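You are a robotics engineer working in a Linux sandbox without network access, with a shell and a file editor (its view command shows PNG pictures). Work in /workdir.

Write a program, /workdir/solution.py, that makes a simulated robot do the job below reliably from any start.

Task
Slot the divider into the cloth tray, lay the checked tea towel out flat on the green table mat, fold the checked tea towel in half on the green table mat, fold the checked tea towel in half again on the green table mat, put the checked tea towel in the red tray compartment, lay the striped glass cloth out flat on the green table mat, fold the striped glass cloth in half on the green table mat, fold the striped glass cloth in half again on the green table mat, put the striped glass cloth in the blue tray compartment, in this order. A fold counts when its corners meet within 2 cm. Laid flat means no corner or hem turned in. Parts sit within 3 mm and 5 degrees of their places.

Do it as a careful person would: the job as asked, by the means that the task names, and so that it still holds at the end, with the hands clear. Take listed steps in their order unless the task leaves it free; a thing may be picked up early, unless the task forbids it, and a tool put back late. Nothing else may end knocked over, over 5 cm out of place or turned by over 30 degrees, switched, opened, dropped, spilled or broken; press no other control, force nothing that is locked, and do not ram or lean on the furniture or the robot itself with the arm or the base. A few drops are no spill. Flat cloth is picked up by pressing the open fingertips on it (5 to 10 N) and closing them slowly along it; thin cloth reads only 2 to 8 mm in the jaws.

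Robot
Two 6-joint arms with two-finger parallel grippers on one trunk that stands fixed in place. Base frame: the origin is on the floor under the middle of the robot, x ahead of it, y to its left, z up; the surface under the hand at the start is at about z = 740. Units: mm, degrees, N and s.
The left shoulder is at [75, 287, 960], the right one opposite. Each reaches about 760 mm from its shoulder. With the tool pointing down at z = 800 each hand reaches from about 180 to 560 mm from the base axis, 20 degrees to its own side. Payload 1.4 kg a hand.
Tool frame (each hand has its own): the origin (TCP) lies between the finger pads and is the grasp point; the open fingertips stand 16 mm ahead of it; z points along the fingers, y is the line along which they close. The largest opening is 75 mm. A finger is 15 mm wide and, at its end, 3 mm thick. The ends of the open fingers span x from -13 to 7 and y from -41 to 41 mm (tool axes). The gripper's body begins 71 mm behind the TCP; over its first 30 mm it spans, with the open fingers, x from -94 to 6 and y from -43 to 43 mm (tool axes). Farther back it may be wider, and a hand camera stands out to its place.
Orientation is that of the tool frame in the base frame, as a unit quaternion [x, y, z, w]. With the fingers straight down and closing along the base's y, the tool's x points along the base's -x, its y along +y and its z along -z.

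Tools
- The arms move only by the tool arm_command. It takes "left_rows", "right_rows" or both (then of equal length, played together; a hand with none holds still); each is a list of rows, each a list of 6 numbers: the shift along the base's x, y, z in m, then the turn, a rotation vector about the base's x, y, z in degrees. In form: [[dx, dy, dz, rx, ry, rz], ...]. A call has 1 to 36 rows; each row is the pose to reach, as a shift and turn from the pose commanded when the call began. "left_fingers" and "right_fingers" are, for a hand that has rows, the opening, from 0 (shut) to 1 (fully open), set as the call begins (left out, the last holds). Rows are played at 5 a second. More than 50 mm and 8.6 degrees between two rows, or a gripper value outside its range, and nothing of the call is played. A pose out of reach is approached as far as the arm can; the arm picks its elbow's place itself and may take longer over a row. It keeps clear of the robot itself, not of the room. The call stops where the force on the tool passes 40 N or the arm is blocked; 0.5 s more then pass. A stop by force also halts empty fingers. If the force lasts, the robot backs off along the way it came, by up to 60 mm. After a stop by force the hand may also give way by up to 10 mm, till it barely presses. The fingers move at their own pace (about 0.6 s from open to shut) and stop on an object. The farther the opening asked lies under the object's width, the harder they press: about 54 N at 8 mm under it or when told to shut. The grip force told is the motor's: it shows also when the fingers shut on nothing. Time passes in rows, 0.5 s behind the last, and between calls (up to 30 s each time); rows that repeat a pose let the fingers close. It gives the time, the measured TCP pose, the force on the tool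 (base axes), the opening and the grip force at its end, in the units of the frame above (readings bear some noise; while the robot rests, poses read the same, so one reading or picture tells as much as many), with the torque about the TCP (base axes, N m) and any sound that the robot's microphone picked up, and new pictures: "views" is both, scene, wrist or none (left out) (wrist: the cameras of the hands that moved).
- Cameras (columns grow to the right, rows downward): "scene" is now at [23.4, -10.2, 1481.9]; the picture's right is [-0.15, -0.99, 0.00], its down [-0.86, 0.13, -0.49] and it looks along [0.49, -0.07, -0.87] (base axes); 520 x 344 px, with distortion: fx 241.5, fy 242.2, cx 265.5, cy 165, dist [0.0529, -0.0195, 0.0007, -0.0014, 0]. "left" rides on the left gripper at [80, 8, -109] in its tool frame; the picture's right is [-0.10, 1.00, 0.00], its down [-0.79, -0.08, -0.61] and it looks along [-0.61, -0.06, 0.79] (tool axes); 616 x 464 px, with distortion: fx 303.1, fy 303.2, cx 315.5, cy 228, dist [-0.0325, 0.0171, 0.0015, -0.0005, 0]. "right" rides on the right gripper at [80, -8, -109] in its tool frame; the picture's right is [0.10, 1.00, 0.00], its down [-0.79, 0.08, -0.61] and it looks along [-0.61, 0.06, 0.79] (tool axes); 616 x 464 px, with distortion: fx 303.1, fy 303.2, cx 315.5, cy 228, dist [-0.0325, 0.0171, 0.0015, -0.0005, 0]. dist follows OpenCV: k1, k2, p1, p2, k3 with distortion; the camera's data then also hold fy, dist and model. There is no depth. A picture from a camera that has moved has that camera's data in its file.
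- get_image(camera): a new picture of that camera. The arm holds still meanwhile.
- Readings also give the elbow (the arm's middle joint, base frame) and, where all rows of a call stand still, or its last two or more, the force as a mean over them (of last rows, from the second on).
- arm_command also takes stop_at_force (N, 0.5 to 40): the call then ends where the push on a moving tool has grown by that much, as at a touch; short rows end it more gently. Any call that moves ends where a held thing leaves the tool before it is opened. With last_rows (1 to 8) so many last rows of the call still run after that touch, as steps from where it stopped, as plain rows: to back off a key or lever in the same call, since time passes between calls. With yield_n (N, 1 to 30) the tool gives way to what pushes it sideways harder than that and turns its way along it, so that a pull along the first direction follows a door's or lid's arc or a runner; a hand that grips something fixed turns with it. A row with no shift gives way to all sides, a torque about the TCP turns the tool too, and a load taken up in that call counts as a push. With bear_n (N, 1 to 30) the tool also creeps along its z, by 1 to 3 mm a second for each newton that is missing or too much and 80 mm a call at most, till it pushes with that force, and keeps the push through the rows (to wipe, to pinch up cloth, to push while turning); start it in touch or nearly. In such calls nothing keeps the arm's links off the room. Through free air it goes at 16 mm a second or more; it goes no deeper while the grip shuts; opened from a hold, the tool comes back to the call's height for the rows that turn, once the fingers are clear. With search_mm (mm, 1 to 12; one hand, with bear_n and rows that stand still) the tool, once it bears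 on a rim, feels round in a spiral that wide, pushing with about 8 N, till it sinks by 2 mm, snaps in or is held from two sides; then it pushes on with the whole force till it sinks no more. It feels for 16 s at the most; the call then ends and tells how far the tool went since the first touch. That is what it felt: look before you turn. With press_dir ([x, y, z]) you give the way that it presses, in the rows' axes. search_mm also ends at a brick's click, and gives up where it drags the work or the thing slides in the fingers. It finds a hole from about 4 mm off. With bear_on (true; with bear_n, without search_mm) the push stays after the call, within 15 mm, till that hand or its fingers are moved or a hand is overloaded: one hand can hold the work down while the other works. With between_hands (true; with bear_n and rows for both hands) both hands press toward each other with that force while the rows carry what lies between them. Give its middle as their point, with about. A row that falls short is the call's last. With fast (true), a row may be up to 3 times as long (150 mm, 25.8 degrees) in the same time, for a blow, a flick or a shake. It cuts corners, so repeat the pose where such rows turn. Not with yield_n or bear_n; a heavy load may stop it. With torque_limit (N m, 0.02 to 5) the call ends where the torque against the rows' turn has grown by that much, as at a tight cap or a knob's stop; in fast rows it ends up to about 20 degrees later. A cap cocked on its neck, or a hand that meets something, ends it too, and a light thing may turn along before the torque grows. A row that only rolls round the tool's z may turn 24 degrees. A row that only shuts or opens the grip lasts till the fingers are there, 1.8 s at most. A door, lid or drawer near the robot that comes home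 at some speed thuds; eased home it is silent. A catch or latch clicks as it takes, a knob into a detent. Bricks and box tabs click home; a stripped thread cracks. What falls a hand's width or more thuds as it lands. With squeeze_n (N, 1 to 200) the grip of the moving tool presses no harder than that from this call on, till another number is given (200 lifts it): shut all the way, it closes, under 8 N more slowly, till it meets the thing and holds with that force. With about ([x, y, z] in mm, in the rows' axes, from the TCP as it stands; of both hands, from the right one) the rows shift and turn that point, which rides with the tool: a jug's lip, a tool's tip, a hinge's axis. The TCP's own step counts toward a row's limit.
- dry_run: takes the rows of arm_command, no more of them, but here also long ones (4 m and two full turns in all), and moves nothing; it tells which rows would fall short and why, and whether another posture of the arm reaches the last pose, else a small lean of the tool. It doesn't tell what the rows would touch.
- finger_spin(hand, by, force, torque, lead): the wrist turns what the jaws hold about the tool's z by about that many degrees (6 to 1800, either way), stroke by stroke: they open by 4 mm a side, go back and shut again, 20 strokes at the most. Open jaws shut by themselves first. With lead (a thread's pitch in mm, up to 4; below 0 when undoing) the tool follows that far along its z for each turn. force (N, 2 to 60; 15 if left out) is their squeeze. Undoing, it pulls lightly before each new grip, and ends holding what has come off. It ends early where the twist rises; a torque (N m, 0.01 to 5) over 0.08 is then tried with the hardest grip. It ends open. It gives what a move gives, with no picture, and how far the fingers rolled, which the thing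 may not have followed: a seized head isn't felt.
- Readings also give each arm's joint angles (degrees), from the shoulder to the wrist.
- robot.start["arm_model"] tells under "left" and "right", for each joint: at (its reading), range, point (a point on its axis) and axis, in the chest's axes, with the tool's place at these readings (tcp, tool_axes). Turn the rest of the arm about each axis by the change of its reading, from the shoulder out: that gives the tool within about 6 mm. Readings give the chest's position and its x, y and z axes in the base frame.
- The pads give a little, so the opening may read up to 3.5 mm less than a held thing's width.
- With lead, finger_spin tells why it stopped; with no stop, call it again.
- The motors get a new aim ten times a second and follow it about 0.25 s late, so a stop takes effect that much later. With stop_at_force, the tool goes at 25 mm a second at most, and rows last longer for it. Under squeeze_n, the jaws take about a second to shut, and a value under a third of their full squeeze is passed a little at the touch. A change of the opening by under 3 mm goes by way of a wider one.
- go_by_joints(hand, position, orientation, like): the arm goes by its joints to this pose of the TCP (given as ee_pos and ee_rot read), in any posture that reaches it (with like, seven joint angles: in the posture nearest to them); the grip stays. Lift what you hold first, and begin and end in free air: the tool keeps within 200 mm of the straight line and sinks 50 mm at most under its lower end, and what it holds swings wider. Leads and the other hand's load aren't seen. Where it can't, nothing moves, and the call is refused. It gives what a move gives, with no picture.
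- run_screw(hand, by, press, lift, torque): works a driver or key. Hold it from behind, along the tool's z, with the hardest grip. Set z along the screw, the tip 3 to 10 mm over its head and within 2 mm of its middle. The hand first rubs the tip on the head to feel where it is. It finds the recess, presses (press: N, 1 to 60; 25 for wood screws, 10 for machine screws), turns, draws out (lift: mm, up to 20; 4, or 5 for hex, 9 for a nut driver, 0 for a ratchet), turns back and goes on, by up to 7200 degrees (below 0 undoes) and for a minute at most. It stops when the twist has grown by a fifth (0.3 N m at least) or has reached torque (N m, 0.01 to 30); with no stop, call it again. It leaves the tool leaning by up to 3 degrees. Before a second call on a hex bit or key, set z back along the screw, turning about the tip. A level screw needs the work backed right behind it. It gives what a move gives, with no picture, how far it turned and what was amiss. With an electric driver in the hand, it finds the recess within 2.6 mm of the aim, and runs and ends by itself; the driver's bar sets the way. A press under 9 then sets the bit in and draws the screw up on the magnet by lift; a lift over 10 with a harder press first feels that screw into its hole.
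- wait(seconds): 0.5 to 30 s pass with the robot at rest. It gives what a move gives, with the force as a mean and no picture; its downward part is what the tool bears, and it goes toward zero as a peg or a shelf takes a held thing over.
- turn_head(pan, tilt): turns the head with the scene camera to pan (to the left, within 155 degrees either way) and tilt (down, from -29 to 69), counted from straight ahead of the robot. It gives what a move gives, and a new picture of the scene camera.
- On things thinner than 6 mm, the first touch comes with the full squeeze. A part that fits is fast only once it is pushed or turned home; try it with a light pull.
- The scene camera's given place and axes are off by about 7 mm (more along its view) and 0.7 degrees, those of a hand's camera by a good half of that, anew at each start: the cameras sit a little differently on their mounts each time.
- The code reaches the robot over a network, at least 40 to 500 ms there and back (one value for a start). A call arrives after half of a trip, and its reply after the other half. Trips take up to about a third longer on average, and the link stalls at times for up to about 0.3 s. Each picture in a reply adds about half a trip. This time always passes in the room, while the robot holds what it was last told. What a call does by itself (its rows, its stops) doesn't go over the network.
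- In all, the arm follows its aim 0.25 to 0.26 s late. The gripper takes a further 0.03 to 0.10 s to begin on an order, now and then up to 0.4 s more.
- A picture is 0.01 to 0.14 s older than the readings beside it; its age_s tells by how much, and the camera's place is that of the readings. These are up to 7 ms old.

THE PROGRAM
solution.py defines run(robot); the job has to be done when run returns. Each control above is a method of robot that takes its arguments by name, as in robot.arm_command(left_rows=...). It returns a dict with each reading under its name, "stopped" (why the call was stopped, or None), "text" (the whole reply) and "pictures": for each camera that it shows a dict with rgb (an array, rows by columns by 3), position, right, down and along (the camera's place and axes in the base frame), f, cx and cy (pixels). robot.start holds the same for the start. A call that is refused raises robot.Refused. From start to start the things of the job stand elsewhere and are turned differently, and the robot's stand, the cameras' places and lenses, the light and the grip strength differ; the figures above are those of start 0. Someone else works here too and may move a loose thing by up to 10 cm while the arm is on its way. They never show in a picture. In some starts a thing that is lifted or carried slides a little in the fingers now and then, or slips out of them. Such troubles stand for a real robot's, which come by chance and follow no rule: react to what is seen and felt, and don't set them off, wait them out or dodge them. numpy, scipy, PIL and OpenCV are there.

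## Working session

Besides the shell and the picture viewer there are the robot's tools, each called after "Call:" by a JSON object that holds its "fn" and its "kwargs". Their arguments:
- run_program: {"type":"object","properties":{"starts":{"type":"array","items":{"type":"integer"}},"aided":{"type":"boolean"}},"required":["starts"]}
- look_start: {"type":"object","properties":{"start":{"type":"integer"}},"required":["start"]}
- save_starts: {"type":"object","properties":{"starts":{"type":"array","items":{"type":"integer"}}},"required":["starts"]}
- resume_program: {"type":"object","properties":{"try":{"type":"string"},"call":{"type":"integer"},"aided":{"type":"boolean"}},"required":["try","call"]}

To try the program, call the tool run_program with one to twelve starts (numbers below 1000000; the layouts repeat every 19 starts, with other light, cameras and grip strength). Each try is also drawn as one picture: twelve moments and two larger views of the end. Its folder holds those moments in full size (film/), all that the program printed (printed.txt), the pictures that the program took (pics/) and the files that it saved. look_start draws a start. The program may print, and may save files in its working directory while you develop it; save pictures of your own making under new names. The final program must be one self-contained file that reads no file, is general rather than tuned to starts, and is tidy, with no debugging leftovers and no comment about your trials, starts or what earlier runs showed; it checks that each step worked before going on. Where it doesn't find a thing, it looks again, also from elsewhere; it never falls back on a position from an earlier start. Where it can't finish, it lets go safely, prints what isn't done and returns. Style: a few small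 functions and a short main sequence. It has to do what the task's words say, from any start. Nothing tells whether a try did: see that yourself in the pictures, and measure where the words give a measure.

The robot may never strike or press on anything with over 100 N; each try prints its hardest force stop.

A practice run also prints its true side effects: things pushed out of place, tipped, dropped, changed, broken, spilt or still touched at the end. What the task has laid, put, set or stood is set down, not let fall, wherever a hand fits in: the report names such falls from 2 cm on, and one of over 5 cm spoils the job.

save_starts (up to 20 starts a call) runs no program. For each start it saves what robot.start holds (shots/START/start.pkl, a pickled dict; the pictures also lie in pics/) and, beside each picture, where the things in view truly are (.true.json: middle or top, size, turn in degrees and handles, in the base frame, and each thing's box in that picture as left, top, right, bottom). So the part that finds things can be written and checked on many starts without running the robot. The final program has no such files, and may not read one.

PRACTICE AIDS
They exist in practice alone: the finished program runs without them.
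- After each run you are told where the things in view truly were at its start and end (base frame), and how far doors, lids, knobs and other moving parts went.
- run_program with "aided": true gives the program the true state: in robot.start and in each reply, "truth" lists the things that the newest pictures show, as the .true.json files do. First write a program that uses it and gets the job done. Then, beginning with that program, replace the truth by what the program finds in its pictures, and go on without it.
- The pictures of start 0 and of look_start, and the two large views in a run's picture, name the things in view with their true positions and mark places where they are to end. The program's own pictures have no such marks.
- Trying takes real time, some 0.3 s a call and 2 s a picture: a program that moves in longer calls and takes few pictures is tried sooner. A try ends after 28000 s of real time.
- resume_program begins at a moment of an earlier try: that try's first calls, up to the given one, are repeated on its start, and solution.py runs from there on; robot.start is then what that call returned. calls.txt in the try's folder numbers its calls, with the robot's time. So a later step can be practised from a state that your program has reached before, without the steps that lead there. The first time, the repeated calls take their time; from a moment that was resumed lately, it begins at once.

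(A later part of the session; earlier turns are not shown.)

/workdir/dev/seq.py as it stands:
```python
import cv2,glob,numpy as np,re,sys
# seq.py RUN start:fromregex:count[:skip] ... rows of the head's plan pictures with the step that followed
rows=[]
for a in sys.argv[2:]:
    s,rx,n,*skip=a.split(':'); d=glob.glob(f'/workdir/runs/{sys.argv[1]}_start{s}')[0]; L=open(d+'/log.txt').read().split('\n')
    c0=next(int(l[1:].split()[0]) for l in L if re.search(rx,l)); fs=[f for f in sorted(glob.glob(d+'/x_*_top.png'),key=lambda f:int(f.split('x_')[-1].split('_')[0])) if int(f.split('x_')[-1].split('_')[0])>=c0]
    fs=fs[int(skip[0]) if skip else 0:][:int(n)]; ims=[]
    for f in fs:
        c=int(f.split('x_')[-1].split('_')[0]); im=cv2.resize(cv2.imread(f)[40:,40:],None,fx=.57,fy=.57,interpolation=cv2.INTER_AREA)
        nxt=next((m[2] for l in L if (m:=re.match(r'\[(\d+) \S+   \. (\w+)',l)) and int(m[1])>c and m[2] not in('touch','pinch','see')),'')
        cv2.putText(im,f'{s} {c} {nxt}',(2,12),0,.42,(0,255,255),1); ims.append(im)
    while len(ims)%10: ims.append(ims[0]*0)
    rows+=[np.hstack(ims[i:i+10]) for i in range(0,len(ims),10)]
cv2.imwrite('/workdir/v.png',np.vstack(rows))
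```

View /workdir/v.png

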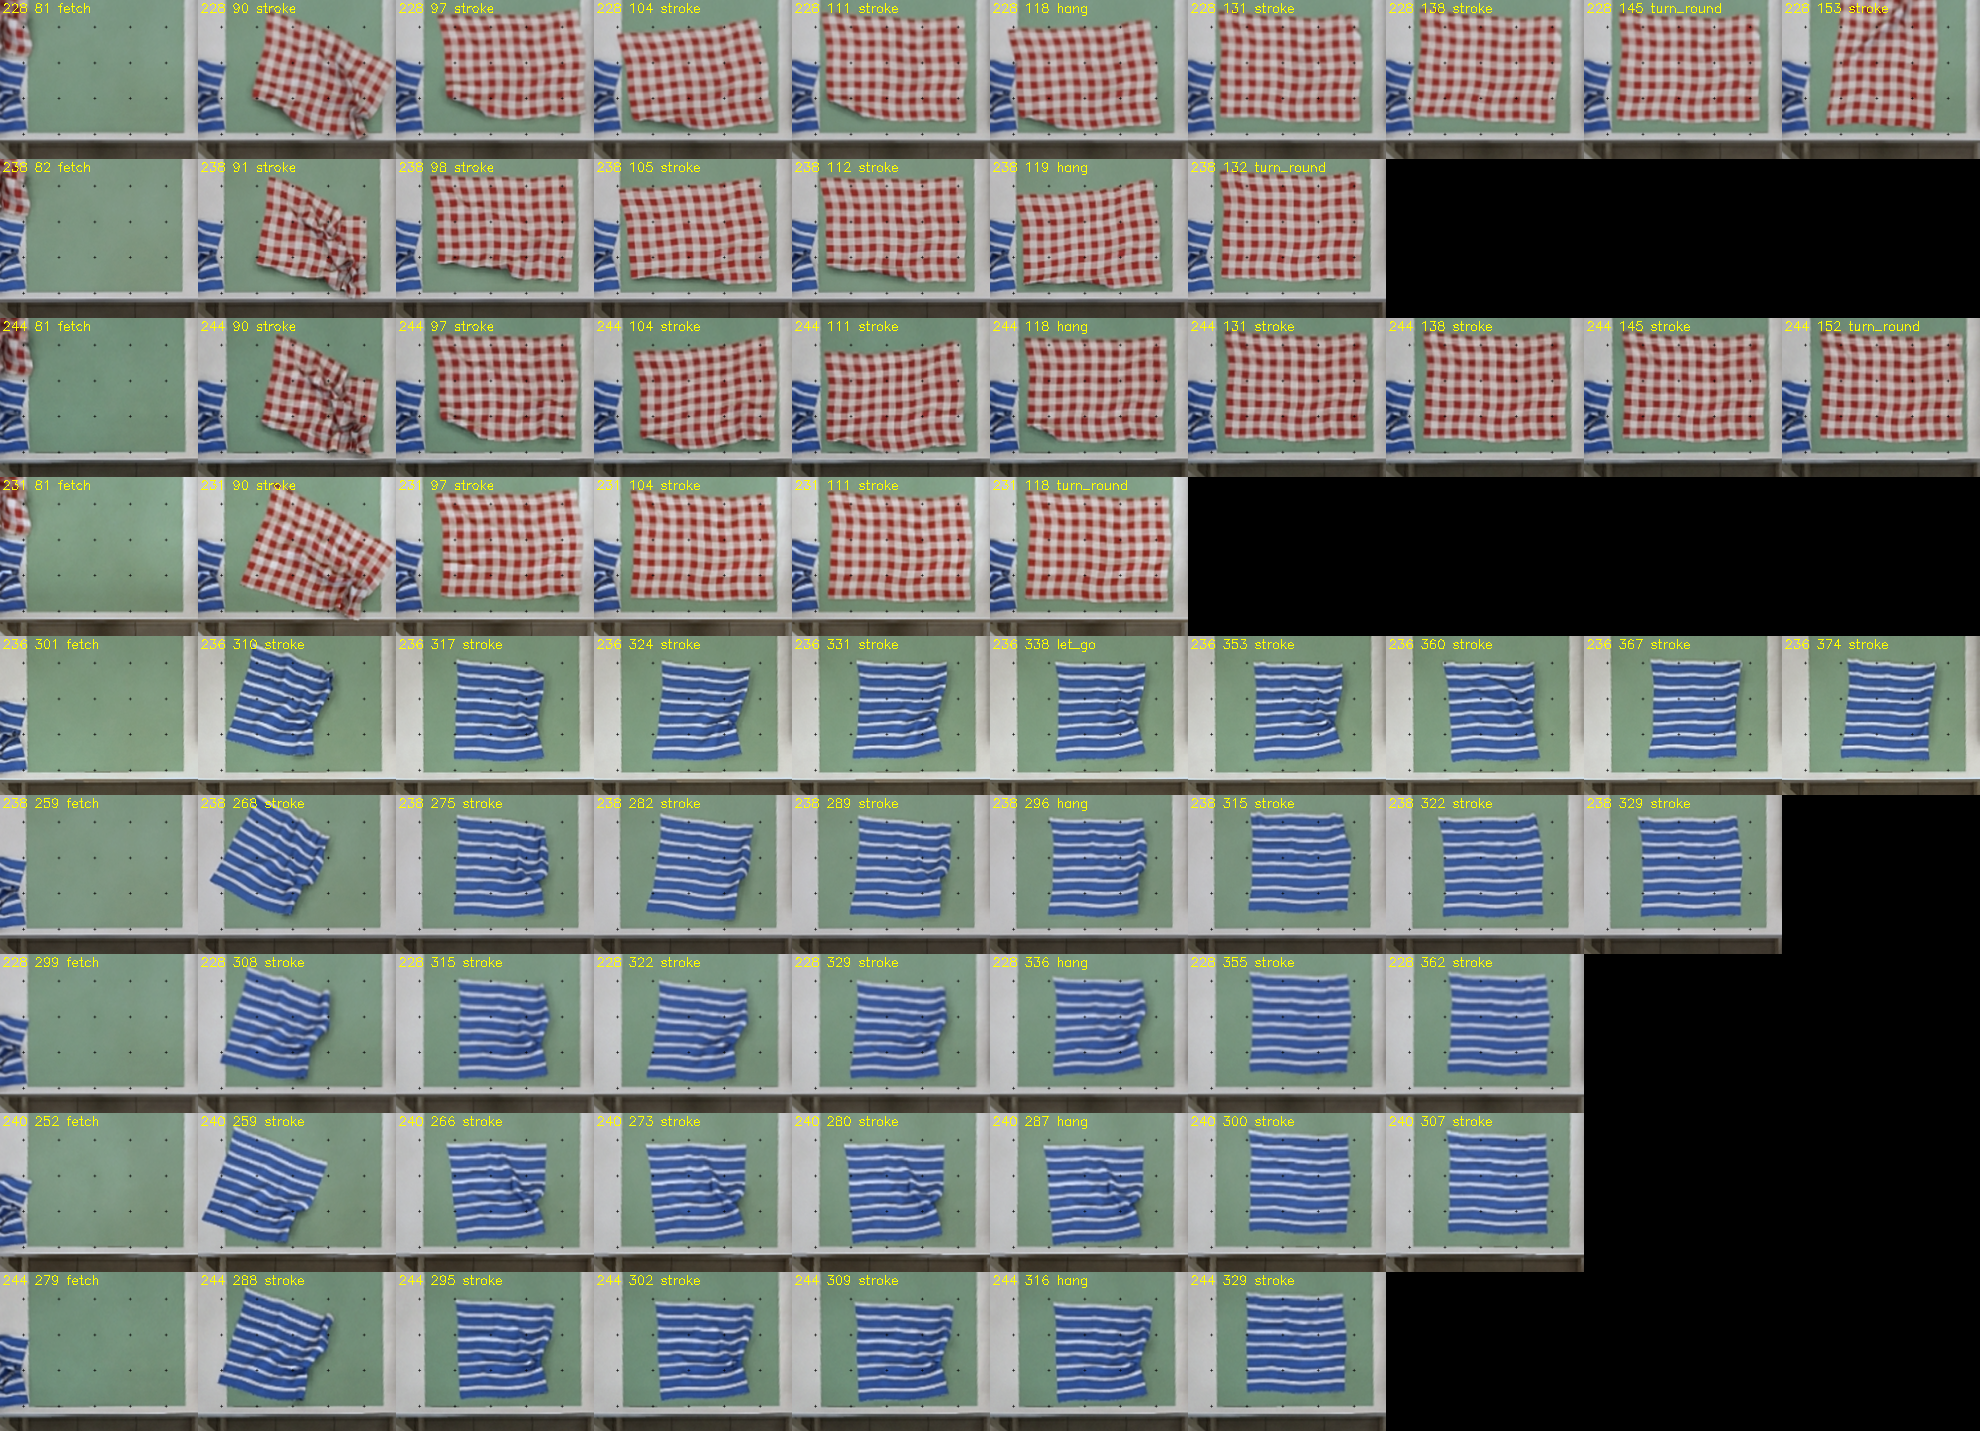

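```bash
cd /workdir; f=$(ls -d runs/078_* | head -1)/solution.py; grep -A40 "^def fetch" $f; grep -A24 "^def lay_flat" $f; ls -d runs/084_*; python3 dev/seq.py 084 '191:flat. blue:7' '204:flat. blue:7' '206:flat. blue:10' ; cp v.png v1.png; python3 dev/seq.py 078 '179:flat. blue:3' '187:flat. blue:3' '179:flat. red:6' '181:flat. red:5' '187:flat. red:5' '186:flat. red:7' '184:flat. red:10'; python3 -c "
import cv2,numpy as np
a,b=cv2.imread('/workdir/v1.png'),cv2.imread('/workdir/v.png');w=max(a.shape[1],b.shape[1])
cv2.imwrite('/workdir/v.png',np.vstack([np.pad(i,((0,0),(0,w-i.shape[1]),(0,0))) for i in (a,b)]))"
```

```text
def fetch(rig, corners, goal, lift):
    """Draws the cloth towards the goal by its leading corner, lifted or under the fingertips, along its diagonal at the last."""
    k = ((goal - goal.mean(0)) @ (goal.mean(0) - corners.mean(0))).argmax()
    start, end = inset(corners, k, 22 if lift else 16), inset(goal, k, 20 if lift else 10)
    bend = np.array([start[0], end[1] + np.clip(start[1] - end[1], *np.multiply([-0.8, 0.8], abs(end[0] - start[0])))])
    way = np.vstack([np.linspace(start, bend, 5), np.linspace(bend, end, 7)[1:]])
    arm = rig.left if np.linalg.norm(start - rig.right.points[0, :2]) > 590 else rig.right
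    way = [xy for xy in way if np.linalg.norm(xy - arm.points[0, :2]) < 620] or [start]
    axes = stance(arm, start)
    if not lift:
        touch(rig, {arm: (start, axes)}, 8, 5)
        rig.move({arm: [tip(xy, 0, axes, 5) for xy in way]}, speed=110, hold=1)
        rig.move({arm: [raised(arm.pose, 40)]}, speed=100)
        return
    pinch(rig, {arm: (start, axes)})
    rig.move({arm: [tip(start, 20, axes)] + [tip(xy, 25, axes) for xy in way] + [tip(way[-1], 4, axes)]}, speed=150, hold=1)
    rig.grip({arm: 40})


def stroke(rig, ways, push=4):
    """Slides the cloth under the fingertips, {arm: (from, to)}."""
    axes = {arm: stance(arm, max(way, key=lambda xy: np.linalg.norm(xy - arm.points[0, :2])), arm.bearing(way[0]))
            for arm, way in ways.items()}
    touch(rig, {arm: (way[0], axes[arm]) for arm, way in ways.items()}, 8, push)
    rig.move({arm: [tip(way[1], 0, axes[arm], push)] for arm, way in ways.items()}, speed=70, hold=1)
    rig.move({arm: [raised(arm.pose, 40)] for arm in ways}, speed=100)


def smooth(rig, corners, goal):
    """Strokes the two corners that are the most amiss to their places, and a little outwards."""
    amiss = goal - corners
    need = np.linalg.norm(amiss, axis=1) + (amiss * (goal - goal.mean(0))).sum(1) / 250
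    pair = max((NEAR, FAR, [1, 3], [2, 0]), key=lambda pair: need[pair].sum())
    stroke(rig, {arm: (inset(corners, k, 12), inset(goal, k, 11) + unit(amiss[k]) * min(4, np.linalg.norm(amiss[k]) / 2)
                       + 7 * unit(goal[k] - goal[other])) for arm, k, other in zip(rig.arms, pair, pair[::-1])})


def hang(rig, corners, goal, pair):
    """Lifts the cloth clear by two neighbouring corners and trails it down flat; by the far ones, in over the table's edge."""
    ahead, depth = unit(goal[0] - goal[3]), np.linalg.norm(goal[0] - goal[3]) - 20
    way, spots, ends = ahead if pair == FAR else -ahead, {}, {}
def lay_flat(rig, colour, size):
    """Works on the cloth till it lies flat by the mat's near edge; gives its outline."""
    goal = rectangle(rig.mat_centre + ((size[0] - MAT_SIZE[0]) / 2 + 30) * towards(rig.mat_yaw), rig.mat_yaw, size)
    pairs, faults = [FAR, NEAR], []
    for step in range(20):
        shape = see(rig, colour, wide=step == 0)
        corners, short = shape.fit(size)
        placed = np.linalg.norm(corners - goal, axis=1).max() < 20 and within(rig.mat, corners, 4).all()
        fault = max(short.max(), (np.tile(size[::-1], 2) - sides_of(shape.corners)).max())
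        DBG.say("flat?", colour, f"on {shape.on_mat:.2f} area {shape.area / np.prod(size):.2f}", short.max(1), sides_of(shape.corners), (corners - goal).mean(0), yaw_of(corners), placed)  #DBG
        if placed and fault < 9 + len(faults):
            return shape
        if shape.on_mat < 0.5:
            attempt(rig, fetch, shape.corners, goal + [0.18 * (goal.mean(0) - shape.middle)[0], size[1] / 3 - 90], size[1] > 300)
        elif len(faults) < 2 or len(faults) < 6 and (fault < 20 or fault < faults[-2] - 10):
            faults.append(fault)
            attempt(rig, smooth, shape.corners, corners if placed else goal)
        else:
            attempt(rig, hang, shape.corners, goal, pairs[0])
            pairs, faults = pairs[::-1], []
    raise Trouble("it would not lie flat")


def jut_out(rig, colour, shape):
    """Slides the doubled cloth till its near hem juts a little over the table's edge."""
runs/084_start190
runs/084_start191
runs/084_start193
runs/084_start195
runs/084_start197
runs/084_start199
runs/084_start201
runs/084_start203
runs/084_start204
runs/084_start206
runs/084_start207
runs/084_start208
```

View /workdir/v.png

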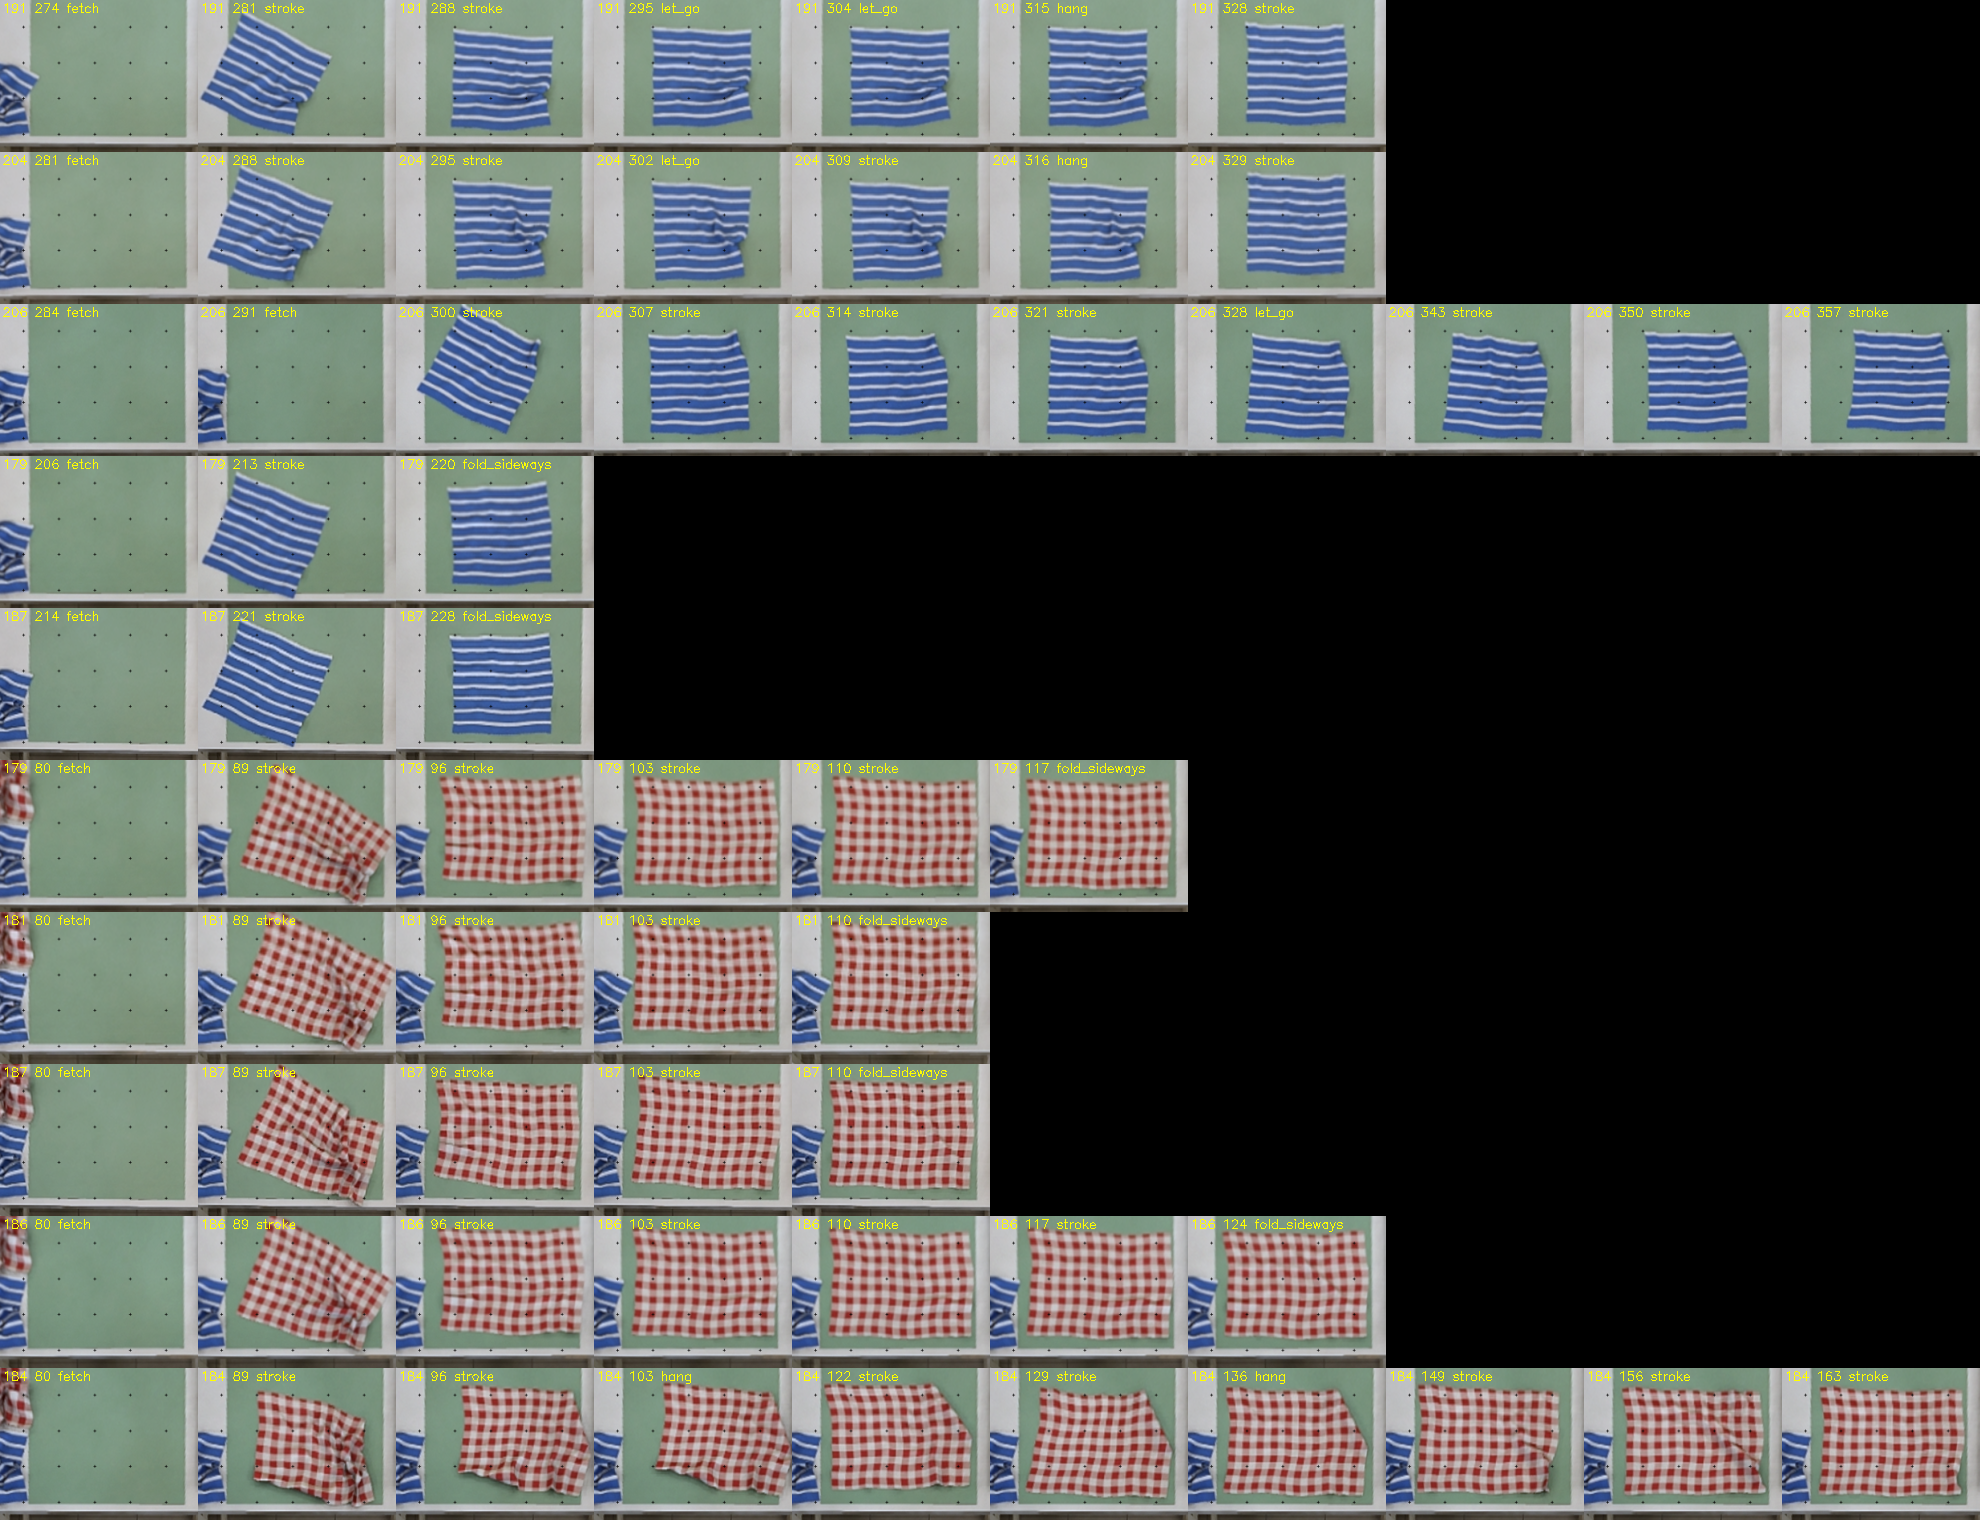

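```bash
cd /workdir; python3 dev/seq.py 086 '230:FOLD half:30' '234:MISHAP fold_at_edge the hem will not:30:14' '246:flat. blue:20'; grep -E "^\[(82[4-9]|83[0-2]) " runs/086_start230/log.txt | cut -c1-330
```

```text
[824 1538s]   . touch |l [509.7  80.1 780.7] e[-3.   1.8 -1.6] Fz-2 w8.8 t2.4 |r [ 406.4 -111.6  785.3] e[0.5 0.6 3.3] Fz1 w8.4 t0.3 
[825 1539s]   . touch |l [511.7  78.7 764.8] e[-0.9  0.3 -0.5] Fz0 w8.8 t3.0 |r [ 406.2 -112.1  768.1] e[0.2 0.  3.1] Fz1 w8.4 t0.2 
[826 1540s]   . touch |l [512.6  78.4 760. ] e[-1.   0.4  0.7] Fz4 w8.8 t2.8 |r [ 403.  -113.7  757.4] e[-2.8 -1.6 -1.6] Fz3 w8.4 t-0.6 
[827 1545s]   . turn_round |l [360.1  41.4 760.2] e[6.5 4.2 3.2] Fz7 w8.8 t0.2 |r [538.8 -64.  757.9] e[-14.1 -15.7   0.4] Fz5 w8.4 t-3.9 
[828 1547s]   . turn_round |l [358.7  42.  798.5] e[-1.4  0.6 -1.7] Fz-0 w8.8 t0.6 |r [537.2 -65.1 791.2] e[-1.7 -1.1 -6.7] Fz-3 w8.4 t-3.6 
[829 1548s]   . see.park |l [357.8  43.2 801.4] e[0. 0. 0.] Fz-1 w8.8 t0.7 |r [534.4 -65.3 794.6] e[0. 0. 0.] Fz0 w8.4 t-3.5 
[829 1548s]     ! ['left hand out of reach, approached as far as the arm can: row 1 (row 1: the arm would meet the other arm; short by 18.0 mm and 0.0 degrees)', 'right hand out of reach, approached as far as the arm can: row 1 (row 1: the arm would meet the other arm; short by 19.0 mm and 1.0 degrees)']
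[830 1549s]   . see.park |l [357.8  43.3 801.2] e[0. 0. 0.] Fz0 w8.8 t0.7 stopped (left hand): the arm was blocked (arm near the other arm); the commanded pose is now the measured one
[830 1549s]     ! ['stopped (left hand): the arm was blocked (arm near the other arm); the commanded pose is now the measured one']
[831 1551s]   . see.park |r [ 322.9 -355.6  960.2] e[-1.2  0.6  0.2] Fz3 w8.4 t0.1 
[832 1551s] FOLD hturned area 2.07 [-21.2  -5.1  -0.7   6.1] out [107.   83.8] [336.2 431.9 137.7 282.6] [525.1  30.5] 22.24
```

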